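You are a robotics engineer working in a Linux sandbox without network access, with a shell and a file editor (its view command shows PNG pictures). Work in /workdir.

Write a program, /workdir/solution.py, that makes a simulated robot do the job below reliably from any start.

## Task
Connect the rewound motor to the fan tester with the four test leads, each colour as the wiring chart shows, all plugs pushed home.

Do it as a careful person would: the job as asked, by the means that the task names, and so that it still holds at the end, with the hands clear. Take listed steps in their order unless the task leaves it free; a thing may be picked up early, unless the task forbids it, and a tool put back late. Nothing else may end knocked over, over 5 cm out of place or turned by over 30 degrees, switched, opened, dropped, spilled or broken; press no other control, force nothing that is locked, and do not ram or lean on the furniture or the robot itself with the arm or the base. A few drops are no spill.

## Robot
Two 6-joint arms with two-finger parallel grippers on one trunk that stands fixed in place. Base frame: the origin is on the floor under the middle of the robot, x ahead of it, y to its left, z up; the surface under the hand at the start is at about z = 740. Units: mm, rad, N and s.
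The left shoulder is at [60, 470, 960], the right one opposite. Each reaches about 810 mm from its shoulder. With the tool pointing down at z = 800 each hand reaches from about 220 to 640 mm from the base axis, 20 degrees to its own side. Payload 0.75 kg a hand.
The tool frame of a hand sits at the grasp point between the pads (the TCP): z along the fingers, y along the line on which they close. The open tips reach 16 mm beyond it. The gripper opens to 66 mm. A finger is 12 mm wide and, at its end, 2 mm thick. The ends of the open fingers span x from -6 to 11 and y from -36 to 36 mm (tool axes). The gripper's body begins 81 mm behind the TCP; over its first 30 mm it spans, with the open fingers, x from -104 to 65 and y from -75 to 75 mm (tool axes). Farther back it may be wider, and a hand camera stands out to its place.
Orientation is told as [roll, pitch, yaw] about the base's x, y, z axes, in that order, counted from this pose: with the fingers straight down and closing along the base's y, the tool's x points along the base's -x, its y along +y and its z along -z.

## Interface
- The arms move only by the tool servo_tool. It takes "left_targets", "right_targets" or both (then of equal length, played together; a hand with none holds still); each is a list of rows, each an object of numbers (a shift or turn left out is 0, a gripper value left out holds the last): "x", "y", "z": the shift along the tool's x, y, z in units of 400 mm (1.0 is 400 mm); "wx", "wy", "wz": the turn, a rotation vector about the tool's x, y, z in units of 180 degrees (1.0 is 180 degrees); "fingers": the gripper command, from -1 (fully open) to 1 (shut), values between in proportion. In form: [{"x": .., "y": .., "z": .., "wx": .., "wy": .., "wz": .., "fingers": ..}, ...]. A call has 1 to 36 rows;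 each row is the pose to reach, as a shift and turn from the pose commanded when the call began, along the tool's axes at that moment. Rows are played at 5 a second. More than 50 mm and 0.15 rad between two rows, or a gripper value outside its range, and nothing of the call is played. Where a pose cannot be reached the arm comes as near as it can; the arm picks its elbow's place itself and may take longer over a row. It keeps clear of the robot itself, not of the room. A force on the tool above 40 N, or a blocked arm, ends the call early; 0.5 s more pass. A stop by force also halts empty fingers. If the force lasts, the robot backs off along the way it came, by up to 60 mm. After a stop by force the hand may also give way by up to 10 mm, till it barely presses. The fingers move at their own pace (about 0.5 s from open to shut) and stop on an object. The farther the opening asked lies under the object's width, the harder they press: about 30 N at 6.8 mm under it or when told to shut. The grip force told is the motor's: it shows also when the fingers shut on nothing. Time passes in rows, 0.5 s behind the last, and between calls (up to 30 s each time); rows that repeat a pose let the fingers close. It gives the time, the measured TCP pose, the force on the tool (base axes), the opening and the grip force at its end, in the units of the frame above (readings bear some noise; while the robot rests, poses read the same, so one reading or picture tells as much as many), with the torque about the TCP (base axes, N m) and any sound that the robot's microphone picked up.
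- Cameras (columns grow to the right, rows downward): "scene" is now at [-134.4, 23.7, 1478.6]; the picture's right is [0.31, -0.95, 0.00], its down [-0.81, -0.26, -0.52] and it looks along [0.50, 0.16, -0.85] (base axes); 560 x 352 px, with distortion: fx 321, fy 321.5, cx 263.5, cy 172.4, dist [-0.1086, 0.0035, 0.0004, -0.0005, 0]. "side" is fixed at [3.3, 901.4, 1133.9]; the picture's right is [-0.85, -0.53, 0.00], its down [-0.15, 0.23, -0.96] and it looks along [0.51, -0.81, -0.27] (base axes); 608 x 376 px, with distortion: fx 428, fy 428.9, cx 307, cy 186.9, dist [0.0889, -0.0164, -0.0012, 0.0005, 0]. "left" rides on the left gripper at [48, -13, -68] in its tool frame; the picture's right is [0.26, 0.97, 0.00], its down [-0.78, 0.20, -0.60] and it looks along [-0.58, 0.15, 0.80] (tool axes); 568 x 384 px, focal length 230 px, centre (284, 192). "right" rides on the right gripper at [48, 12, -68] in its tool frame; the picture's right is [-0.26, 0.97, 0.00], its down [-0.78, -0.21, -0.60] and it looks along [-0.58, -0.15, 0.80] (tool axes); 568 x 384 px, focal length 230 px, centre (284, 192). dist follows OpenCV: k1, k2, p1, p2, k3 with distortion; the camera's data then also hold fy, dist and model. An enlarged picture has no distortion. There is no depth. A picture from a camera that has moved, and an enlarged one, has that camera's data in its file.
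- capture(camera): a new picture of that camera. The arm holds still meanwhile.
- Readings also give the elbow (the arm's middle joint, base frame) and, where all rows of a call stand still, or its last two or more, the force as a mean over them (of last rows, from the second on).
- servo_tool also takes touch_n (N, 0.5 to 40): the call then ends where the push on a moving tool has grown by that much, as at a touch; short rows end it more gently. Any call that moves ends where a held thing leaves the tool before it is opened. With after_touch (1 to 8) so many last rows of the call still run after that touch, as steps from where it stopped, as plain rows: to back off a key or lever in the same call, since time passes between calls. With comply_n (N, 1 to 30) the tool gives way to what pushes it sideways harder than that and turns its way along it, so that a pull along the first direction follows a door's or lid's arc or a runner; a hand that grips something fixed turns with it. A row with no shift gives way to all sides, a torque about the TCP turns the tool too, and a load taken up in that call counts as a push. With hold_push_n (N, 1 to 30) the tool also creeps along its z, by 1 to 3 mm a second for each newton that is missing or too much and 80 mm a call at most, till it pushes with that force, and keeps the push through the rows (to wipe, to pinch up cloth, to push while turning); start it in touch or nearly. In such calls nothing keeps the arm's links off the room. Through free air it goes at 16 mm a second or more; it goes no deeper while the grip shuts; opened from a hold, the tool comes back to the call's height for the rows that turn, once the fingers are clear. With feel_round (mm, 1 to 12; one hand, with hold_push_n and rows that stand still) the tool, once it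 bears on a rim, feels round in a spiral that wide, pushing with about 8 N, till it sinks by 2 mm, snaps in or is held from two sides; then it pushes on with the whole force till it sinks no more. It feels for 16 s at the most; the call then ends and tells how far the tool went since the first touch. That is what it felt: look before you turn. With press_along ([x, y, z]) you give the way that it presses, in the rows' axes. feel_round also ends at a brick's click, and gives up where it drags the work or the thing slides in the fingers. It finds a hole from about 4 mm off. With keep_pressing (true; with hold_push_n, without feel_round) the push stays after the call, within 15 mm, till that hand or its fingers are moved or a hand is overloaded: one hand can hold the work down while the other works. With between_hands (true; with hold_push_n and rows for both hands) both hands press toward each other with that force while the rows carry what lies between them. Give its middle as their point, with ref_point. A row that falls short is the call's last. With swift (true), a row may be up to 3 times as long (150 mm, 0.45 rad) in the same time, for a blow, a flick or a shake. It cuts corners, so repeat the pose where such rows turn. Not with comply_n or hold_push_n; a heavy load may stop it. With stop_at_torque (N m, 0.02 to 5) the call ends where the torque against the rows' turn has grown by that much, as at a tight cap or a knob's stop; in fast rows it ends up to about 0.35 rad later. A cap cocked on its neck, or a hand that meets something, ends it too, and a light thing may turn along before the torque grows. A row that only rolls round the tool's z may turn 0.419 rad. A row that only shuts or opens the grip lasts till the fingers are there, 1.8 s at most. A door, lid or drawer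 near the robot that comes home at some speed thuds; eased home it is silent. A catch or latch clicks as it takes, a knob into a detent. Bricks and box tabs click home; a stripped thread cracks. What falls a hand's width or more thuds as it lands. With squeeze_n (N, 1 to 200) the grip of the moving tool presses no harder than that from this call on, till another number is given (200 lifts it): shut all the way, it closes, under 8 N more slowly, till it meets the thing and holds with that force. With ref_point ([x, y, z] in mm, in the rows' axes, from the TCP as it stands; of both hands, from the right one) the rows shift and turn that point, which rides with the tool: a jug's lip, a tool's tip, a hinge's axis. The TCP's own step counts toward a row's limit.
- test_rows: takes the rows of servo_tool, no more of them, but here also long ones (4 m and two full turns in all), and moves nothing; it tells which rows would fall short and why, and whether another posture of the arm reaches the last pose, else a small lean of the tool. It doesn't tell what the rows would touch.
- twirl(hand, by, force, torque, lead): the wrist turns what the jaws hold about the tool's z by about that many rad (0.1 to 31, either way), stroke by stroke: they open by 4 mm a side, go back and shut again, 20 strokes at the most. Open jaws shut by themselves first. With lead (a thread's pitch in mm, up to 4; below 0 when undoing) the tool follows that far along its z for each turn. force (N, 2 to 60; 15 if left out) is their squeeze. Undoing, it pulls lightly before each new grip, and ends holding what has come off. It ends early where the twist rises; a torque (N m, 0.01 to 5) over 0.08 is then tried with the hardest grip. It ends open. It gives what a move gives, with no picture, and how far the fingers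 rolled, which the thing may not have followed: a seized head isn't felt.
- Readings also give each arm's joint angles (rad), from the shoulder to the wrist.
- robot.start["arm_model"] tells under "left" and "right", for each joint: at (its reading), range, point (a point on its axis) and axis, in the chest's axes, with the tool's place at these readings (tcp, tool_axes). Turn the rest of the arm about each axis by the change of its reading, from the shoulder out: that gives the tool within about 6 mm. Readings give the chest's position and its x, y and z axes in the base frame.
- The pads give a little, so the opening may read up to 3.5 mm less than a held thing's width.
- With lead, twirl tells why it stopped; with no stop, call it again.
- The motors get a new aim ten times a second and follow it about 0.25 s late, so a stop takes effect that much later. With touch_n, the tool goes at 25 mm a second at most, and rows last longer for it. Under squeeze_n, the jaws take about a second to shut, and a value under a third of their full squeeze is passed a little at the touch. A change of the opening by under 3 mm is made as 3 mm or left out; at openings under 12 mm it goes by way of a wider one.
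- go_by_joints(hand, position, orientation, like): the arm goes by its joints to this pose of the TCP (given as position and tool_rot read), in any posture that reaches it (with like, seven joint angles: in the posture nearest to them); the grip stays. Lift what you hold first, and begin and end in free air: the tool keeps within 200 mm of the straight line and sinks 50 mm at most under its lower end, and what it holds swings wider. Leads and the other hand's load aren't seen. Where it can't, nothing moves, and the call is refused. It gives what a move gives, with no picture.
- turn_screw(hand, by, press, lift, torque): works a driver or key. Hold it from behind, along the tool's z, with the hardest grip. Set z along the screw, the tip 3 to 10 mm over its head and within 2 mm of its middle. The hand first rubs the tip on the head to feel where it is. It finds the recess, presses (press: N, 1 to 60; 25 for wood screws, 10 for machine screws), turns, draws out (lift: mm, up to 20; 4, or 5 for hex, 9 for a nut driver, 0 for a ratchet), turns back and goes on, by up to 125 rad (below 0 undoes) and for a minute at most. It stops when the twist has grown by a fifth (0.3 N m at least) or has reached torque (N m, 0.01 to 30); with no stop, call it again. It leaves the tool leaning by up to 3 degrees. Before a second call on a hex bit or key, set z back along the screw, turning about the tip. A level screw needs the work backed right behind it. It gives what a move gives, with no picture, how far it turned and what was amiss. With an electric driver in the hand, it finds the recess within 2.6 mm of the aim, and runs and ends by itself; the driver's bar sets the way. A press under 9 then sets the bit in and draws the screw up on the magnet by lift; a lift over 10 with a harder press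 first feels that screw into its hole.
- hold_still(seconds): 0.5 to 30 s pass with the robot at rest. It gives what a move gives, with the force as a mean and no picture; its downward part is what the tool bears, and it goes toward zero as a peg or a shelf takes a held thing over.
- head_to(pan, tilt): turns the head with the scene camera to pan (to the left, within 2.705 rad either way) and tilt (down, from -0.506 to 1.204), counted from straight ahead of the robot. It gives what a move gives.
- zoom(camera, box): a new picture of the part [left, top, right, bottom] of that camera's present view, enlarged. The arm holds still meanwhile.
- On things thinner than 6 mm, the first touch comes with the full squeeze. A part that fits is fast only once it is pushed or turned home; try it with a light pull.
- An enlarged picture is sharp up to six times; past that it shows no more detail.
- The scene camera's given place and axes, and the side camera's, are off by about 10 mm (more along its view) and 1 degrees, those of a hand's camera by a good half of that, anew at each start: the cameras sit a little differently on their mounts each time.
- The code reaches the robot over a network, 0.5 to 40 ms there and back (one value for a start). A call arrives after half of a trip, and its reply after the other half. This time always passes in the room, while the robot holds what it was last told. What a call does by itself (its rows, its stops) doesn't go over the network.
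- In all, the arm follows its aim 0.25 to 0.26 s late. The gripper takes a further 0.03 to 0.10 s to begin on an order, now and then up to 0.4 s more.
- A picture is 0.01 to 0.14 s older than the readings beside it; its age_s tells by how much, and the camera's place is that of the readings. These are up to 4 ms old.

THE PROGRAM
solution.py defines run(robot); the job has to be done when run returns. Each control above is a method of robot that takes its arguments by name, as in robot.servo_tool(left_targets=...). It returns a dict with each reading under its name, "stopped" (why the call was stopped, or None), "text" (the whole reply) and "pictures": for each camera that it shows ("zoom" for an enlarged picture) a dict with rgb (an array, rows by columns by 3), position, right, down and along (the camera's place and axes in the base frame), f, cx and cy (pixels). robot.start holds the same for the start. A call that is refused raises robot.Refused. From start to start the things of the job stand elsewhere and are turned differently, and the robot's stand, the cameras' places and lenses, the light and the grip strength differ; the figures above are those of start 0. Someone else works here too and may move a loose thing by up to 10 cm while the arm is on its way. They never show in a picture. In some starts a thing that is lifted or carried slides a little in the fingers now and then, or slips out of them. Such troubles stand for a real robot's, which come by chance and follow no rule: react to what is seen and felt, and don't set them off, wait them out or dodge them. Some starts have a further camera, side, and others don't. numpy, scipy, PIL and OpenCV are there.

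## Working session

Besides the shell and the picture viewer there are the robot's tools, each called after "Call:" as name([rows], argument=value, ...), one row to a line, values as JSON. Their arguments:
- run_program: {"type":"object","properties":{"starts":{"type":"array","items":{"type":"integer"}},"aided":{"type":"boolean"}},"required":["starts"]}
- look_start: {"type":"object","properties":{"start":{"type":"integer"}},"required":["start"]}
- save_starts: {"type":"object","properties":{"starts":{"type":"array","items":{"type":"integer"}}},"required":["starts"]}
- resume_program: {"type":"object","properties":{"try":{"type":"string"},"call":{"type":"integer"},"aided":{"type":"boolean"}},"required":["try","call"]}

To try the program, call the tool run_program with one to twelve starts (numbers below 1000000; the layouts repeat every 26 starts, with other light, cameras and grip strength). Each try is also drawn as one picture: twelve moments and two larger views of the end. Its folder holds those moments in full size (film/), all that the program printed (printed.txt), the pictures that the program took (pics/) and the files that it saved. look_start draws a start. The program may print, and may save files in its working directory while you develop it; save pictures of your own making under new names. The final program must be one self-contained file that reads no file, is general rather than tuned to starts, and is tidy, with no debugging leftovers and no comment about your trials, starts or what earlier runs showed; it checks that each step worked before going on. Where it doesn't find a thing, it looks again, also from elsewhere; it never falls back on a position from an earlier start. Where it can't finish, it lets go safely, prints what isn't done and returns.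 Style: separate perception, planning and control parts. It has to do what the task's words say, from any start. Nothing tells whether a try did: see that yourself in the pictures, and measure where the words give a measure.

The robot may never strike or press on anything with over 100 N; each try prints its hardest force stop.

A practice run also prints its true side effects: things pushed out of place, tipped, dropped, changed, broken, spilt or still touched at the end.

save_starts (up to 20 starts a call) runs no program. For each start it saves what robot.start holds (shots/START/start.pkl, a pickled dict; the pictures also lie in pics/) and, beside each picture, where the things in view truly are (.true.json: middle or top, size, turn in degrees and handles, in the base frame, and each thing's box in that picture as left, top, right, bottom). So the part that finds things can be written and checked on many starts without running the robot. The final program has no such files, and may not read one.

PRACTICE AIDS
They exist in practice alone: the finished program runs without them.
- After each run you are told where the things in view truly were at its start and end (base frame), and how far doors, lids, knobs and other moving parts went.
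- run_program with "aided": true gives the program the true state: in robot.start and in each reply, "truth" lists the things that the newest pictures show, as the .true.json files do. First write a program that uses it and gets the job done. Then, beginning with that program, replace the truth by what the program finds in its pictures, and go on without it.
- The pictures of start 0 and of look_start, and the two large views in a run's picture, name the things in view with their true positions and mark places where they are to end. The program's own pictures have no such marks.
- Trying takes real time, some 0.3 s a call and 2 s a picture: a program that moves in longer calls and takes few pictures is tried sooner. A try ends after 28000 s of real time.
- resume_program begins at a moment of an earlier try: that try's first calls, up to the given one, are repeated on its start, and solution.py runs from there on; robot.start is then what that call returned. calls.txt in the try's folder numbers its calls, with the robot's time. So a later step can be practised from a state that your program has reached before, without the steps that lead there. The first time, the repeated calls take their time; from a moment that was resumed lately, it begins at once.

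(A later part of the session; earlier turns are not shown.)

```bash
cd /workdir; cat dev/src/m_arm.py dev/src/p_skills.py
```

```text
# =================================================================================================
# Control: cameras and arms
# =================================================================================================

class Setback(Exception):
    """A step did not work out."""


class Listener:
    """Passes calls on to the robot, and counts the snaps of plugs that its microphone hears."""

    def __init__(self, robot):
        self.robot, self.start, self.snaps = robot, robot.start, 0

    def __getattr__(self, control):
        def call(**arguments):
            try:
                reply = getattr(self.robot, control)(**arguments)
            except self.robot.Refused as refusal:
                raise Setback(f"{control} was refused: {refusal}") from refusal
            self.snaps += any(line.startswith("heard") and "snap" in line for line in reply["text"].splitlines())
            trace(control, reply)  #DBG
            return reply
        return call


def cube(centre, half):
    return centre + grid(*[(-half, half)] * 3)


def zoom_on(robot, name, present, points):
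    """An enlarged picture of the part of a camera's present view that holds the points."""
    pixels = np.clip(present.project(points), 0, present.size)
    low, high = pixels.min(0), pixels.max(0)
    extent = present.size * np.clip(((high - low) / present.size).max(), 1 / 6, 1.0)
    corner = np.clip((low + high - extent) / 2, 0, present.size - extent)
    return robot.zoom(camera=name, box=[int(v) for v in np.r_[corner, corner + extent]])["pictures"]["zoom"]


class Head:
    """The head with the scene camera. Things truly lie by the shift from where it sees them."""

    def __init__(self, robot):
        self.robot, self.angles, self.present, self.shift = robot, None, None, np.zeros(3)

    def aim(self, pan, tilt):
        if self.angles != (pan, tilt):
            self.robot.head_to(pan=pan, tilt=tilt)
            self.angles, self.present = (pan, tilt), View(self.robot.capture(camera="scene")["pictures"]["scene"])

    def look(self, points):
        """A view enlarged about the points."""
        picture = zoom_on(self.robot, "scene", self.present, points - self.shift)
        return View(picture, View(picture).camera.shifted(self.shift))


class Arm:
    """One arm with its gripper and camera. Every move is counted from the measured pose.

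    The hand is truly turned a few degrees from its reading; twist holds that turn as last seen.
    """

    def __init__(self, robot, side):
        self.robot, self.side, self.twist = robot, side, Pose()
        self.read(robot.start)
        self.lens = robot.start["pictures"][side]
        self.mount = self.stated_mount = self.reading.inverse @ View(self.lens).camera

    @property
    def pose(self):
        return self.reading @ self.twist

    def read(self, reply):
        axes = Rotation.from_euler("xyz", reply[f"{self.side}_tool_rot"]).as_matrix() @ TOOL_DOWN
        self.reading = Pose(reply[f"{self.side}_position"], axes)
        self.opening = reply[f"{self.side}_grip_width"]
        self.holding = self.opening > 1.0 and reply[f"{self.side}_grip_force"] > 5
        self.force = np.array(reply[f"{self.side}_contact_force"], float)

    def calibrate(self):
        """Find where the hand's camera truly sits, from the open fingers. Tells if that worked."""
        picture = self.robot.capture(camera=self.side)["pictures"][self.side]
        mount, share = calibrate_hand_camera(picture, View(picture).camera @ self.stated_mount.inverse, self.opening)
        log("calibrate", self.side, share)  #DBG
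        if share > 0.8:
            self.mount = mount
        return share > 0.8

    def true_up(self, seen, axes):
        """Correct the twist so that a thing seen at this pose gets its known axes; returns its pose."""
        relative = self.pose.inverse @ seen
        self.twist = Pose(axes=self.reading.axes.T @ axes @ relative.axes.T)
        return self.pose @ relative

    def look(self, points=None):
        """A view from the hand's camera: all of it, or enlarged about the points."""
        if points is None:
            picture = self.robot.capture(camera=self.side)["pictures"][self.side]
        else:
            picture = zoom_on(self.robot, self.side, View(self.lens, self.pose @ self.mount), points)
        self.reading = View(picture).camera @ self.stated_mount.inverse
        return View(picture, self.pose @ self.mount, self.pose, self.opening)

    def play(self, poses, opening=None, stride=40.0, **options):
        """Pass through the poses in rows no longer than the stride. Returns why it stopped, or None.

        Rows are shorter where the arm is nearly straight, since a fast elbow reads as a force there.
        """
        poses = [pose @ self.twist.inverse for pose in poses]
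        while poses:
            rows, last = [], self.reading
            while poses and len(rows) < 36:
                step = last.step_to(poses[0])
                bend = abs(joint_angles(self.side, poses[0])[2] - joint_angles(self.side, last)[2])
                parts = np.ceil(max(np.linalg.norm(step[:3]) / stride, np.linalg.norm(step[3:]) / 0.13, bend / 0.1))
                last = last.stepped(step / parts) if parts > 1 else poses.pop(0)
                row = self.reading.step_to(last) / np.repeat((400, np.pi), 3)
                rows.append(dict(zip(("x", "y", "z", "wx", "wy", "wz"), row.tolist())))
                if opening is not None:
                    rows[-1]["fingers"] = float(np.clip(1 - opening / 33, -1, 1))
            reply = self.robot.servo_tool(**{f"{self.side}_targets": rows}, **options)
            self.read(reply)
            if reply["stopped"] or (poses and np.linalg.norm(self.reading.step_to(last)[:3]) > 60):
                return reply["stopped"] or "the arm fell short"
        return None

    def go(self, *poses, **options):
        """Pass through the poses in free air."""
        stopped = self.play(poses, **options)
        if stopped:
            raise Setback(f"the {self.side} arm was stopped: {stopped}")

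    def settle(self, goal, tolerance, tries=3):
        """Go to a near pose, and nudge the soft joints on till the readings agree with it."""
        for _ in range(tries):
            step = self.pose.step_to(goal)
            if np.linalg.norm(step[:3]) < tolerance and np.linalg.norm(step[3:]) < 0.02:
                break
            self.go(goal, stride=15.0)

    def grip(self, opening, **options):
        return self.play([self.pose] * 4, opening, **options)

    def edge_to(self, goal, onward, point, tolerance, tries=6):
        """Go to a near pose so that every joint comes in from the side that a move onward needs.

        The joints' friction then holds them all back alike each time, and they go on without slack.
        It is done again till a point of the tool is on its line onward within the tolerance. A miss
        that is left after two tries is half chance, so only half of it is made up for.
        """
        for attempt in range(tries):
            aim = goal if attempt < 2 else goal.stepped(goal.step_to(self.pose) / 2)
            joints = joint_angles(self.side, aim @ self.twist.inverse)
            lead = wrapped(joint_angles(self.side, aim.shifted(4 * onward) @ self.twist.inverse) - joints)
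            run_up = lead + np.where(lead < 0, -1, 1) * JOINT_SLACK
            self.go(*[arm_frames(self.side, joints - part * run_up)[2] @ self.twist for part in (1, 1, 0.5, 0.15, 0)])
            log("  edge", self.pose @ point - goal @ point, goal.step_to(self.pose)[3:] / DEG)  #DBG
            if np.linalg.norm(np.cross(self.pose @ point - goal @ point, onward)) < tolerance:
                break

    def land(self, goal, heights):
        """Come down through these heights over a pose, till the fingers bear lightly on something."""
        free = self.force[2]
        for height in heights:
            stopped = self.play([goal.shifted((0, 0, height))], stride=4.0, touch_n=15)
            log("  land", height, self.pose.position - goal.position, self.force[2] - free, bool(stopped))  #DBG
            if stopped or self.force[2] - free > 6:
                break


class Push:
    """A push along a line through a point, from the hand's present pose.

    The joints are soft, so their aims are set ahead by as much as the wanted force bends them,
    and by their friction where they turn back.
    """

    def __init__(self, arm, direction, point):
        self.arm, self.direction, self.start, self.aim = arm, direction, arm.reading, arm.reading
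        self.point, self.roll = arm.reading.inverse @ point, 0.0
        self.joints = joint_angles(arm.side, arm.reading)
        self.lead = self.ways = self.ways_to(arm.reading.shifted(4 * direction))

    @property
    def travel(self):
        return (self.arm.reading @ self.point - self.start @ self.point) @ self.direction

    def ways_to(self, place):
        return np.sign(wrapped(joint_angles(self.arm.side, place) - self.joints))

    def apply(self, force, travel, roll=None):
        """Push with this force from so far along the line, and so far rolled about it.

        Returns why the arm was stopped, or None.
        """
        arm, pivot, roll = self.arm, Pose(self.start @ self.point), self.roll if roll is None else roll
        place = pivot.stepped(np.r_[travel * self.direction, roll * self.direction]) @ pivot.inverse @ self.start
        if roll != self.roll:
            self.ways = self.ways_to(place)
        self.joints, self.roll = joint_angles(arm.side, place), roll
        wrench = force * np.r_[self.direction, np.cross(place.axes @ self.point, self.direction)]
        ahead = jacobian(arm.side, place).T @ wrench / JOINT_STIFFNESS + JOINT_FRICTION * (self.ways - self.lead)
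        aim = arm_frames(arm.side, self.joints + ahead)[2]
        step, self.aim = self.aim.inverse @ aim, aim
        return arm.play([arm.reading @ step @ arm.twist])

# =================================================================================================
# Control: taking a plug and putting it into a socket
# =================================================================================================

def holds_plug(arm):
    return BODY_WIDTH - 4 < arm.opening < BODY_WIDTH + 1.5


def sight_plug(arm, colour, expected):
    """The plug near its expected pose as the hand's camera sees it, and whether a cord lies over it."""
    view = arm.look(cube(expected.position, 75))
    found = find_plugs(view, colour, expected.position[:2], (100, 100))
    log("sight", [(s, p.position - expected.position, wrapped(p.heading - expected.heading) / DEG) for s, p in found])  #DBG
    for _, plug in found:
        askew = wrapped(2 * (plug.heading - expected.heading)) / 2
        if np.linalg.norm(plug.position - expected.position) < 85 and abs(askew) < 25 * DEG:
            guess = level_pose(*plug.position, expected.heading + askew)
            plug, view = refit_plug(arm, colour, guess, rough=True)
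            if plug is not guess:
                if lies_reversed(view, colour, plug):
                    plug = plug @ Pose(axes=turn("z", np.pi))
                return plug, lies_under_cord(view, colour, plug)
    raise Setback(f"the {colour} plug is not where it was seen")


def refit_plug(arm, colour, plug, rough=False):
    """The lying plug's pose from a close look, and that view. The pose stays if the look tells nothing."""
    spread = (10, 10, 8, 0.05, 0.05, 0.2) if rough else (4, 4, 3, 0.05, 0.05, 0.05)
    for reach, window in ((15, 32), (36, 52)) if rough else ((15, 22),):
        view = arm.look(cube(plug.position, window))
        fit = fit_lying_plug(view, colour, plug, spread, reach)
        log("refit", fit.pose.position, Rotation.from_matrix(fit.pose.axes).as_euler("ZXY") / DEG, fit.share, fit.count)  #DBG
        dbg(view, "plug", plugpts(view, fit.pose))  #DBG
        if fit.share > 0.55 and fit.count > 30:
            return fit.pose, view
    return plug, view


def get_astride(arm, colour, grasp, plug):
    """From above, lower the open fingers to the bench at both sides of the plug.

    Where they land on something, such as another lead, they try a little farther along. Returns
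    about the pose that the plug will have in the tool frame.
    """
    for shift, highest in ((0, 4), (3, 4), (-2, 4)) if grasp.by_pin else ((0, 4), (-7, 5), (6, 6.5)):
        trial = replace(grasp, ahead=grasp.ahead + shift)
        arm.settle(trial.tool(plug, 28), 3.0, 2)
        plug, _ = refit_plug(arm, colour, plug)
        arm.edge_to(trial.tool(plug, 17), DOWN, FINGERTIPS, 1.5, 3)
        arm.land(trial.tool(plug), np.arange(4.5, -5, -1.5))
        plug, _ = refit_plug(arm, colour, plug)
        along, aside, above = (arm.pose @ FINGERTIPS - trial.tool(plug) @ FINGERTIPS) @ plug.level.axes
        log("astride", along, aside, above, arm.force)  #DBG
        if abs(along) < (3.5 if grasp.by_pin else 6) and abs(aside) < 6 and above < highest:
            return trial.held @ Pose((-along, 0, -above))
        arm.go(arm.pose.shifted((0, 0, 36)), stride=10.0)
    raise Setback(f"the fingers did not get astride the {colour} plug")


def take_plug(arm, colour, grasp, plug, boxes):
    """From the grasp's standoff, pick the sighted plug up. Returns about its pose in the tool frame."""
    arm.settle(grasp.tool(plug, 55), 4.0, 2)
    plug, view = refit_plug(arm, colour, plug, rough=True)
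    if lies_reversed(view, colour, plug):
        raise Setback(f"the {colour} plug lies the other way round")
    if abs(plug_roll(plug)) > 15 * DEG and not grasp.by_pin:
        cost, suited = plan_grasp(grasp.squared, plug, boxes)
        log("ROLLED", plug_roll(plug) / DEG, cost, suited and suited.roll / DEG)  #DBG
        if cost < np.inf:
            grasp = suited
            arm.go(grasp.tool(plug, 55), opening=grasp.opening)
            plug, _ = refit_plug(arm, colour, plug, rough=True)
    held = get_astride(arm, colour, grasp, plug)
    arm.play([arm.pose.shifted(0.7 * grasp.rise * grasp.by_pin * DOWN)] * 4, 0.0, squeeze_n=10)
    log("soft width", arm.opening, arm.force)  #DBG
    arm.grip(0.0, squeeze_n=200)
    log("width", arm.opening, arm.force)  #DBG
    if not arm.holding or arm.opening > BODY_WIDTH + 6:
        arm.grip(grasp.opening)
        raise Setback(f"the fingers did not close on the {colour} plug alone")
    arm.go(*plan_lift(grasp, arm.pose, plug, boxes), stride=12.0)
    return held


def let_go(arm):
    """Lower what the hand holds till it touches, and open the fingers."""
    if arm.holding:
        arm.play([arm.pose.shifted((arm.pose.position[2] - BENCH_Z + 10) * DOWN)], stride=4.0, touch_n=4)
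    if arm.opening < SOCKET_OPENING - 3:
        arm.grip(SOCKET_OPENING)


def refit_held(arm, colour, held):
    """The held plug's pose in the tool frame from a close look, and that view."""
    view = arm.look(cube(arm.pose @ held @ (8, 0, 0), 16))
    fit = fit_held_plug(view, colour, held)
    log("held", fmt(held.step_to(fit.pose)), "abs", fmt(Grasp("left", 20 * DEG).held.step_to(fit.pose)), fit.share, fit.count)  #DBG
    dbg(view, "held", plugpts(view, arm.pose @ fit.pose))  #DBG
    if not holds_plug(arm) or fit.count < 20 or fit.share < 0.5:
        raise Setback(f"the {colour} plug does not sit well in the fingers")
    return fit.pose, view


def refit_standing(arm, colour, plug):
    """The pose of a plug in its socket from a close look. It keeps the axes given."""
    view = arm.look(cube(plug.position, 26))
    fit = fit_lying_plug(view, colour, plug, (10, 10, 10, 0.4, 0.05, 0.05))
    log("standing fit", fit.pose.position, Rotation.from_matrix(fit.pose.axes).as_euler("ZYX") / DEG, fit.share, fit.count)  #DBG
    dbg(view, "plug", plugpts(view, fit.pose))  #DBG
    if fit.share < 0.45:
        raise Setback(f"the {colour} plug is not seen in its socket")
    return Pose(fit.pose.position, plug.axes)


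def sight_bare_panel(arm, panel):
    """A panel's pose as the empty hand sees it from the overlook, or None if its words are not read."""
    face = panel.pose
    for doubt in (45, 5):
        view = arm.look(face @ grid((-doubt, doubt), (-110 - doubt, 110 + doubt), (-20, 40)))
        face, _, read = locate_sockets(view, panel, face)
    return arm.true_up(face, panel.pose.axes) if read else None


class Insertion:
    """Brings a held plug from the lookout into its socket.

    face is the panel's pose as this hand sees it, which is some millimetres from the head's.
    """

    def __init__(self, arm, colour, held, panel, socket, approach):
        self.arm, self.colour, self.held = arm, colour, held
        self.panel, self.socket, self.roll, self.wriggle = panel, socket, approach.roll, approach.wriggle
        self.face, self.bias, self.snaps = panel.pose, np.array(SIGHT_BIAS), arm.robot.snaps

    @property
    def snapped(self):
        return self.arm.robot.snaps > self.snaps

    @property
    def inward(self):
        return self.face.axes[:, 0]

    @property
    def tip(self):
        """The pin's tip from the middle of the hole's mouth, in the panel's axes."""
        seen = self.face.inverse @ self.arm.pose @ self.held @ (PIN_TIP, 0, 0)
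        return seen + self.bias - (0, SOCKET_Y[self.socket], 0)

    def tool_at(self, gap):
        return facing(self.face @ Pose(-self.bias), self.socket, self.roll, gap) @ self.held.inverse

    def start_push(self):
        """A push into the panel at the pin's tip or, once that is inside, at the hole's mouth."""
        return Push(self.arm, self.inward, self.arm.pose @ self.held @ (PIN_TIP - max(self.tip[0], 0), 0, 0))

    def insert(self):
        """Put the held plug into the socket, push it home and let go."""
        self.sight_panel()
        self.arm.settle(self.tool_at(15), 4.0, 2)
        self.measure()
        for _ in range(8):
            if self.line_up():
                push = self.start_push()
                if self.enter(push):
                    self.panel.plugs[self.socket] = self.colour
                    self.panel.proud.add(self.socket)
                    return self.seat(push)
                self.back_off(push)
        raise Setback(f"the {self.colour} plug's pin did not find its hole")

    def reseat(self):
        """With open fingers, take hold of the plug that stands proud in the socket, push it home and let go."""
        self.sight_panel()
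        plug = facing(self.face, self.socket, self.roll, -PROUD_DEPTH)
        for above in (45, 18):
            self.arm.settle(plug.shifted((0, 0, above)) @ self.held.inverse, 2.0)
            plug = refit_standing(self.arm, self.colour, plug)
        self.arm.settle(plug @ self.held.inverse, 1.0, 2)
        self.arm.grip(0.0)
        self.seat()

    def seat(self, push=None):
        """Go on with a push or begin one, till the plug snaps home or that seems of no use, and let go."""
        try:
            if push:
                self.press(push)
            if not self.snapped:
                self.measure()
                self.press(self.start_push())
        finally:
            self.arm.grip(SOCKET_OPENING)
            if self.snapped:
                self.panel.proud.discard(self.socket)

    def sight_panel(self):
        """Find the row of sockets, looking again from higher up while its words are hidden."""
        for shift in ((0, 0, 35), (0, -45 * SIDES[self.arm.side], 0), None):
            view = self.arm.look(self.face @ grid((-15, 15), (-125, 125), (-30, 45)))
            hide_plug(view, self.arm.pose @ self.held)
            face, likeness, read = locate_sockets(view, self.panel, self.face)
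            if read or (not shift and likeness > 0.8):
                self.face = self.arm.true_up(face, self.face.axes)
                log("twist", fmt(Pose().step_to(self.arm.twist)))  #DBG
                return
            if shift:
                self.arm.go(self.arm.pose.shifted(self.face.axes @ shift), stride=15.0)
        raise Setback(f"the {self.panel.name}'s sockets are not where they were seen")

    def measure(self):
        """Look at the plug and the sockets anew."""
        wide = self.arm.look(self.face @ grid((0,), (-85, 85), (-15, 15)))
        self.held, close = refit_held(self.arm, self.colour, self.held)
        for view in (wide, close):
            hide_plug(view, self.arm.pose @ self.held)
            hide_standing_plugs(view, self.face, self.panel.plugs.keys() - {self.socket})
        shifts = sorted(grid(*[(0, 7, -7, 14, -14)] * 2, (0,)), key=np.linalg.norm)
        fit = best_fit((fit_sockets([close, wide], self.face @ Pose(shift), (4, 4, 4, 0.015, 0.015, 0.015),
                                    (6, 4, 2, 1, 1)) for shift in shifts), 0.6)
        dbg(close, "near", ringpts(fit.pose) + plugpts(close, self.arm.pose @ self.held)); dbg(wide, "wide", ringpts(fit.pose))  #DBG
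        log("measure", fmt(self.face.step_to(fit.pose)), fit.share, fit.count)  #DBG
        if fit.share < 0.35:
            raise Setback(f"the {self.panel.name}'s sockets are out of sight")
        self.face = fit.pose
        log("  tip", self.tip)  #DBG

    def line_up(self):
        """Bring the pin just before the hole. Tells if it is seen there."""
        self.arm.edge_to(self.tool_at(5), self.inward, self.held @ (PIN_TIP, 0, 0), 0.6)
        self.measure()
        return np.linalg.norm(self.tip[1:]) < 1.0

    def enter(self, push):
        """Ease the pin in, with little force if it misses. Tells if it went in."""
        gap = -self.tip[0]
        for depth in (-1.0, 1.5, 3.5, 5.5, 7.0):
            stopped = push.apply(0.6 * max(depth, 0), gap + depth)
            log("  enter", depth, self.tip, self.arm.force @ self.face.axes)  #DBG
            if stopped or (depth > 2 and self.tip[0] < depth - 2.8):
                break
        log("entered?", self.tip, self.arm.force @ self.face.axes)  #DBG
        return self.tip[0] > 3.0

    def back_off(self, push):
        """Draw back from a miss. A pin that stands on the face shows how deep the camera misjudges it."""
        try:
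            self.measure()
            if abs(self.tip[0]) < 3:
                sight = (self.arm.pose @ self.held @ (PIN_TIP, 0, 0) - self.arm.pose @ self.arm.mount.position) @ self.face.axes
                self.bias -= 0.5 * sight * (self.tip[0] - 0.5) / sight[0]
            log("MISSED, bias", self.bias, self.tip)  #DBG
        finally:
            push.apply(0, push.travel)
            self.arm.edge_to(self.tool_at(8), -self.inward, FINGERTIPS, np.inf)
        self.measure()

    def press(self, push):
        """Push harder by steps while rolling the plug to and fro, and let the arm go slack again.

        The rolling frees the pin of its friction, so that less force is needed than would slide the
        instrument. The push ends if that begins to slide all the same.
        """
        home = push.travel + np.clip(PIN_LENGTH - self.tip[0], 5, PIN_LENGTH)
        for stroke, force in enumerate(np.arange(4, 18, 0.15 + 0.03 * self.wriggle / DEG)):
            stopped = push.apply(force, min(push.travel, home), -(-1) ** stroke * self.wriggle)
            log("  press", force, self.tip, self.arm.force @ self.face.axes)  #DBG
            if stopped or self.snapped or push.travel > home + 3:
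                break
        log("PUSH", self.panel.name, self.socket, self.arm.side, "snap", int(self.snapped), "F", force, "lever", abs((self.face.inverse @ SHOULDERS[self.arm.side])[1] - SOCKET_Y[self.socket]), "tip", self.tip)  #DBG
        if not stopped:
            if not self.snapped:
                push.apply(4, min(push.travel, home), 0.0)
            push.apply(0, push.travel - 1)
        log("  slack", self.tip, self.arm.force @ self.face.axes)  #DBG
```

```bash
cd /workdir; cat dev/src/t_job.py; cat dev/dbg.py; cat dev/build.sh dev/final.sh
```

```text
# =================================================================================================
# The job
# =================================================================================================

HEAD_AIMS = ((0.08, 0.8), (0.45, 0.75), (-0.3, 0.75))
PARKING = {side: Pose((320, 540 * sign, 1000), TOOL_DOWN) for side, sign in SIDES.items()}
HAND_STATIONS = (("left", 230, 420), ("left", 230, 200), ("left", 330, 60),
                 ("right", 230, -330), ("right", 230, -120), ("right", 330, -200))
BENCH_MIDDLE, BENCH_EXTENT = (410, 90), (260, 540)
SURE_SCORE, DOUBTFUL_SCORE = 1.08, 0.86
LEAD_REACH, OVER_CORDS = 450.0, BENCH_Z + 135
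MOST_ROUNDS, MOST_SETBACKS = 40, 16
MOST_SETBACKS = 9  #DBG


@dataclass
class Task:
    """A loose plug and the socket that it belongs in.

    sighted tells that a hand's camera has found the plug, covered that it lay under a cord.
    """
    colour: str
    plug: Pose
    panel: Panel
    socket: int
    grasp: Grasp = None
    sighted: bool = False
    covered: bool = False


class Job:
    """What is known of the bench, and the steps that connect the leads."""

    def __init__(self, robot):
        robot = Listener(robot)
        self.head = Head(robot)
        self.arms = {side: Arm(robot, side) for side in SIDES}
        self.panels, self.sockets = {}, {}
        self.bench_views, self.failed, self.reseats = [], [], {}

    @property
    def boxes(self):
        return obstacles(self.panels.values())

    def open_panels(self, colour):
        return [panel for panel in self.panels.values() if colour not in panel.plugs.values()]

    def missing(self):
        """The connections that are still to be made, as (colour, instrument)."""
        made = [(colour, panel.name) for panel in self.panels.values()
                for socket, colour in panel.plugs.items() if socket not in panel.proud]
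        return [pair for pair in itertools.product(COLOURS, INSTRUMENT_BLOCKS) if pair not in made]

    def run(self):
        """Work on till everything is connected or there were too many setbacks."""
        setbacks = 0
        for _ in range(MOST_ROUNDS):
            if not self.missing() or setbacks >= MOST_SETBACKS:
                break
            for step in (self.work, self.withdraw, self.inspect):
                try:
                    step()
                except Setback as setback:
                    print(f"Setback: {setback}.")
                    setbacks += 1

    def work(self):
        """Do the next thing. A plug that stands proud goes first, unless it has withstood three tries."""
        if not self.sockets:
            self.get_ready()
            self.find_panels()
            self.align_head()
            self.read_chart()
        for panel in self.panels.values():
            self.track_panel(panel)
        loose = any(self.open_panels(colour) for colour in COLOURS)
        for panel in self.panels.values():
            for socket in panel.proud:
                if len(self.reseats.setdefault((panel.name, socket), [])) < 3 or not loose:
                    return self.reseat(panel, socket)
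        return self.carry_out(self.choose())

    # ---- moving about

    def travel(self, arm, goal, **options):
        arm.go(*plan_route(arm.side, arm.pose, goal, self.boxes), **options)

    def park(self, arm):
        if np.linalg.norm(arm.pose.position - PARKING[arm.side].position) > 40:
            self.travel(arm, PARKING[arm.side])

    def take_turn(self, side):
        """The arm on this side, with the other one parked."""
        for other in self.arms.values():
            if other.side != side:
                self.park(other)
        return self.arms[side]

    def withdraw(self):
        """Draw both hands back from whatever they are at and up out of the cords, and park them."""
        for arm in self.arms.values():
            if arm.pose.position[2] < BENCH_Z + 90:
                back = arm.pose @ Pose((0, 0, -70))
                arm.play([back, back.shifted((0, 0, max(OVER_CORDS - back.position[2], 0)))], stride=15.0)
            for _ in range(3):
                try:
                    self.park(arm)
                    break
                except Setback:
                    arm.play([arm.pose.shifted((-30, 0, 60))], stride=15.0)

    def get_ready(self):
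        """Calibrate each hand's camera over the bare bench, and clear the head's view."""
        for side, arm in self.arms.items():
            for x, y in ((360, 400), (300, 300), (380, 500)):
                self.travel(arm, Pose((x, y * SIDES[side], 950), TOOL_DOWN), opening=WIDE_OPEN)
                if arm.calibrate():
                    break
            self.park(arm)

    # ---- looking

    def cameras(self):
        """Cameras to search with, one after another; each is brought into place first."""
        self.head.aim(*HEAD_AIMS[0])
        yield self.head
        for side, x, y in HAND_STATIONS:
            self.travel(self.take_turn(side), Pose((x, y, 950), TOOL_DOWN), opening=WIDE_OPEN)
            yield self.arms[side]
        self.park(self.arms[side])
        for aim in HEAD_AIMS[1:]:
            self.head.aim(*aim)
            yield self.head

    def find_panels(self):
        for camera in self.cameras():
            for y in (80, 280, -120):
                view = camera.look(grid((380, 660), (y - 190, y + 190), (SOCKET_Z,)))
                for score, face in find_socket_rows(view, (520, y), (190, 230)):
                    if all(np.linalg.norm(face.position - p.pose.position) > 100 for p in self.panels.values()):
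                        close = camera.look(face @ grid((0,), (-120, 120), (-30, 45)))
                        for _, face in find_socket_rows(close, face.position[:2], (40, 130)):
                            panel = describe_panel(close, fit_upright(close, face))
                            self.panels.setdefault(panel.name, panel)
                            log("panel", panel.name, score, panel.pose.position, panel.pose.heading / DEG)  #DBG
                if len(self.panels) == 2:
                    return
        raise Setback("the motor's and the tester's sockets were not both found")

    def align_head(self):
        """Correct the head camera's place by where each hand's camera finds the panel on its side."""
        gaps = []
        for side, panel in zip(SIDES, sorted(self.panels.values(), key=lambda panel: -panel.pose.position[1])):
            self.track_panel(panel)
            arm, before = self.take_turn(side), panel.pose
            self.travel(arm, overlook(side, before), opening=WIDE_OPEN)
            seen = sight_bare_panel(arm, panel)
            self.park(arm)
            self.track_panel(panel)
            if seen and np.linalg.norm(panel.pose.position - before.position) < 10:
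                gaps.append((seen.position - before.position) * (1, 1, 0))
                log("GAP", side, seen.position - before.position, seen.position, fmt(Pose().step_to(arm.twist)))  #DBG
        shift = np.sum(gaps, 0) / max(len(gaps), 1)
        self.head.shift += shift
        for panel in self.panels.values():
            panel.pose = panel.pose.shifted(shift)

    def read_chart(self):
        middle = np.mean([panel.pose.position for panel in self.panels.values()], 0) + (260, 0, 150)
        for camera in self.cameras():
            bars = find_chart_bars(camera.look(middle + grid((0,), (-450, 450), (-180, 220))), middle)
            if bars:
                view = camera.look(np.concatenate([cube(end, 115) * (0, 1, 1) + (middle[0], 0, 0)
                                                   for bar in bars.values() for end in bar]))
                bars = find_chart_bars(view, middle)
            if bars:
                sockets = {name: match_words(chart_words(view, bars, end), self.panels[name].words)
                           for end, name in enumerate(("motor", "tester"))}
                log("chart", sockets)  #DBG
                if all(sockets.values()):
                    self.sockets = sockets
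                    return
        raise Setback("the wiring chart could not be read")

    def track_panel(self, panel):
        """Look with the head whether an instrument has moved."""
        self.head.aim(*HEAD_AIMS[0])
        panel.pose = follow_panel(self.head.look(panel.pose @ grid((0,), (-200, 200), (-125, 140))), panel)

    def survey_bench(self, camera):
        """Look over the bench anew, with the instruments and the plugs in them left out."""
        tiles = [grid((190, 620), (y - 270, y + 270), (PLUG_Z,)) for y in (320, -130)]
        self.bench_views = [camera.look(tile) for tile in (tiles if camera is self.head else [None])]
        for view, box in itertools.product(self.bench_views, self.boxes[1:]):
            view.hide(np.maximum(box.corners, (-np.inf, -np.inf, BENCH_Z + 22)), 0)

    def loose_plugs(self, colour, least_score):
        found = [plug for view in self.bench_views for plug in find_plugs(view, colour, BENCH_MIDDLE, BENCH_EXTENT)]
        log("lying", colour, [(s, p.position[:2], p.heading / DEG) for s, p in best_apart(found, 0.8)])  #DBG
        plugs = []
        for score, plug in best_apart(found):
            failures = self.failures(colour, plug)
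            sure = score > SURE_SCORE or any(task.sighted for task in failures)
            if len(failures) < (5 if sure else 1 if score > least_score else 0):
                plugs.append(plug)
        return plugs

    def check_plugs(self, panel, sockets):
        """Forget those of the sockets' plugs that are not seen standing there, so that they are done again."""
        view = self.head.look(panel.pose @ grid((-120, 0), (-130, 130), (-50, 40)))
        for socket in list(sockets):
            if not shows_plug(view, panel.pose, socket, panel.plugs[socket]):
                del panel.plugs[socket]
                panel.proud.discard(socket)

    def inspect(self):
        """Look at the plugs that stand proud, or at all of them once all seems done."""
        done = not self.missing()
        for panel in self.panels.values():
            if done or panel.proud:
                self.track_panel(panel)
                self.check_plugs(panel, panel.plugs if done else panel.proud)

    # ---- choosing

    def failures(self, colour, plug):
        """The tasks that came to nothing with a plug of this colour at this place."""
        return [task for task in self.failed
                if task.colour == colour and np.linalg.norm(task.plug.position - plug.position) < 20]

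    def lead_tasks(self, colour, least_score):
        """The loose plugs of a lead with their sockets, each with a rank; the least goes first.

        Plugs near the instruments go first, before other leads come to hang over them.
        """
        panels = self.open_panels(colour)
        plugs = self.loose_plugs(colour, least_score)[:len(panels)]

        def way(plug, panel):
            return np.linalg.norm(facing(panel.pose, self.sockets[panel.name][colour], 0, 15).position - plug.position)

        def rank(plug, panel):
            dragged = max(max(way(other, panel) for other in plugs) - LEAD_REACH, 0)
            return (min(box.distance(plug.position) for box in self.boxes[1:]) + dragged
                    + 300 * max(len(self.failures(colour, plug)) - 2, 0))

        order = min(itertools.permutations(panels), key=lambda order: sum(map(way, plugs, order)))
        return [(rank(plug, panel), Task(colour, plug, panel, self.sockets[panel.name][colour]))
                for plug, panel in zip(plugs, order)]

    def plan(self, task):
        """Give the task a grasp. Tells if there is one."""
        failed = [failure.grasp for failure in self.failures(task.colour, task.plug)]
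        grasp = plan_pickup(task.plug, task.panel.pose, task.socket, self.boxes, failed, task.covered)
        log("CHOICE", task.colour, task.panel.name, 0.0 if grasp else np.inf, grasp and (grasp.side, grasp.tilt / DEG, grasp.roll / DEG, grasp.skew / DEG, grasp.ahead, grasp.towing), "call", CALLS[0])  #DBG
        task.grasp = grasp or task.grasp
        return grasp is not None

    def choose(self):
        """The next task, with its grasp."""
        for least_score, camera in ((s, camera) for s in (SURE_SCORE, DOUBTFUL_SCORE) for camera in self.cameras()):
            self.survey_bench(camera)
            ranked = [entry for colour in COLOURS if self.open_panels(colour)
                      for entry in self.lead_tasks(colour, least_score)]
            for _, task in sorted(ranked, key=lambda entry: entry[0]):
                if self.plan(task):
                    return task
        raise Setback("no loose plug was found within reach")

    # ---- connecting

    def reach_for(self, task):
        """Bring a hand over the plug; returns the plug's pose as that hand sees it.

        The grasp is planned anew where the plug proves to lie the other way round or under a cord.
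        """
        for _ in range(3):
            arm = self.take_turn(task.grasp.side)
            self.travel(arm, task.grasp.standoff(task.plug), opening=task.grasp.opening)
            seen, covered = sight_plug(arm, task.colour, task.plug)
            task.sighted = True
            if seen.axes[:, 0] @ task.plug.axes[:, 0] > 0 and (task.covered or not covered):
                return seen
            task.plug, task.covered = level_pose(*task.plug.position, seen.heading), task.covered or covered
            if not self.plan(task):
                break
        raise Setback(f"the {task.colour} plug can't be taken as it lies")

    def carry_out(self, task):
        """Take the plug and push it home. If it doesn't get into its socket, it is laid on the bench."""
        held = None
        try:
            seen = self.reach_for(task)
            arm = self.arms[task.grasp.side]
            held = take_plug(arm, task.colour, task.grasp, seen, self.boxes)
            if not task.grasp.towing:
                held, view = refit_held(arm, task.colour, held)
                if lies_under_cord(view, task.colour, arm.pose @ held):
                    let_go(arm)
                    raise Setback(f"another lead came along with the {task.colour} plug")
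                self.connect(arm, task, held)
        except Setback as setback:  #DBG
            log("TROUBLE", setback, "call", CALLS[0])  #DBG
            raise  #DBG
        finally:
            if task.socket not in task.panel.plugs:
                self.failed.append(task)
                self.lay_aside(self.arms[task.grasp.side], task, held or task.grasp.held)

    def connect(self, arm, task, held):
        if (held.inverse @ FINGERTIPS)[2] > BODY_WIDTH / 2 - 3.5:
            raise Setback(f"the {task.colour} plug is held by too little of it")
        self.track_panel(task.panel)
        cost, approach = plan_insertion(arm.side, held, task.panel.pose, task.socket, self.boxes)
        log("insertion", cost, approach and (approach.wriggle / DEG, approach.roll / DEG))  #DBG
        if cost >= LAYOVER_COST:
            raise Setback(f"the {task.colour} plug has to be taken anew to reach its socket")
        self.travel(arm, lookout(arm.side, task.panel.pose, task.socket, approach.roll), stride=25.0)
        Insertion(arm, task.colour, held, task.panel, task.socket, approach).insert()

    def reseat(self, panel, socket):
        """Take a plug that stands proud anew, and push it home."""
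        colour, tried = panel.plugs[socket], self.reseats[panel.name, socket]
        log("RESEAT", colour, panel.name, "call", CALLS[0])  #DBG
        boxes = obstacles(self.panels.values(), (panel.name, socket))
        cost, (grasp, approach) = plan_regrasp(panel.pose, socket, boxes, tried)
        tried.append(grasp)
        if cost < np.inf:
            arm = self.take_turn(grasp.side)
            self.travel(arm, lookout(arm.side, panel.pose, socket, approach.roll), opening=SOCKET_OPENING)
            Insertion(arm, colour, grasp.held, panel, socket, approach).reseat()
        if socket in panel.proud:
            raise Setback(f"the {colour} plug still stands proud of the {panel.name}")

    def lay_aside(self, arm, task, held):
        """Lay the plug, if the hand holds it, on a free part of the bench or else where it was."""
        woods = [(view, colour_mask(view, "wood")) for view in self.bench_views]
        patch, brink = grid(np.arange(-28, 29, 4), np.arange(-24, 25, 3), (-4,)), grid((-65,), range(-40, 41, 4), (-6,))

        def bare(points):
            return max(view.warp(wood, points).mean() for view, wood in woods)

        def clutter(plug):
            return 1 - bare(plug @ patch) * (1.0 if bare(plug.position + brink) > 0.4 else 0.6)

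        try:
            if arm.holding:
                place = plan_layover(arm.side, arm.pose, held, task.panel.pose, task.socket, self.boxes, clutter)
                log("lay aside", place and (place.position, place.heading / DEG))  #DBG
                self.travel(arm, (place or task.plug).shifted((0, 0, 50)) @ held.inverse, stride=25.0)
                arm.settle((place or task.plug).shifted((0, 0, 25)) @ held.inverse, 3.0)
        finally:
            let_go(arm)


def run(robot):
    job = Job(robot)
    job.run()
    for colour, name in job.missing():
        print(f"Not done: the {colour} lead is not plugged into the {name}.")
    if not job.missing():
        print("All eight plugs are home, as the wiring chart shows.")

np.set_printoptions(precision=1,suppress=True,linewidth=250)
LOG=[]
def _f(x):
    if isinstance(x,(float,np.floating)): return f"{x:.2f}"
    if isinstance(x,(list,tuple)): return "("+" ".join(_f(y) for y in x)+")"
    return str(x)
def log(*a):
    with open('log.txt','a') as f: f.write(" ".join(_f(x) for x in a)+"\n")
def fmt(s): return f"{s[:3]}{s[3:]/DEG}"
N=[0]
def dbg(view,name,clouds):
    im=view.rgb.astype(np.uint8).copy()
    for pts in clouds:
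        for p in np.clip(view.project(pts),-999,9999): cv2.circle(im,(int(round(p[0]*16)),int(round(p[1]*16))),8,(0,255,0),-1,shift=4)
    N[0]+=1; cv2.imwrite(f"d{N[0]:03d}_{name}.jpg",im[:,:,::-1],[cv2.IMWRITE_JPEG_QUALITY,92]); log(f"      d{N[0]:03d}_{name}") if name in('plug','near','high') else None
def plugpts(view,pose): return [pose@convex_outline(view,pose,c,2.0)[0] for c in (PLUG_BODY,PLUG_PIN,PLUG_SLEEVE)]
def ringpts(pose): return [pose@(circle(r,n)+(0,y,0)) for y in SOCKET_Y for r,n in ((RING_RADIUS,24),(HOLE_RADIUS,8))]
_print=print
def print(*a): _print(*a); log("PRINT",*a)
CALLS=[0]
def trace(control,reply):
    CALLS[0]+=1
    for line in reply["text"].splitlines():
        if line.startswith("heard"): log("  ",line,"call",CALLS[0])
    if reply.get("stopped") and "as much as was asked" not in reply["stopped"]: log("   stopped:",reply["stopped"][:110],"call",CALLS[0])
    if control=="capture" or control=="zoom": TRUTH[0]=reply.get("truth")
TRUTH=[None]
def truth_of(*names):
    t=TRUTH[0]
    if not t: return ""
    t=t['things'] if isinstance(t,dict) else t
    return [(x['name'][:6],np.array(x['centre']),x.get('yaw')) for x in t if any(n in x['name'] for n in names)]
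#!/bin/bash
# build.sh [extra files...]: development build with logging; final.sh makes the clean program
cd /workdir/dev; cat src/[a-z]_*.py dbg.py > sol.py; cat sol.py "$@" > ../solution.py
#!/bin/bash
cd /workdir/dev; cat src/[a-z]_*.py | grep -v '#DBG' > ../solution.py
```

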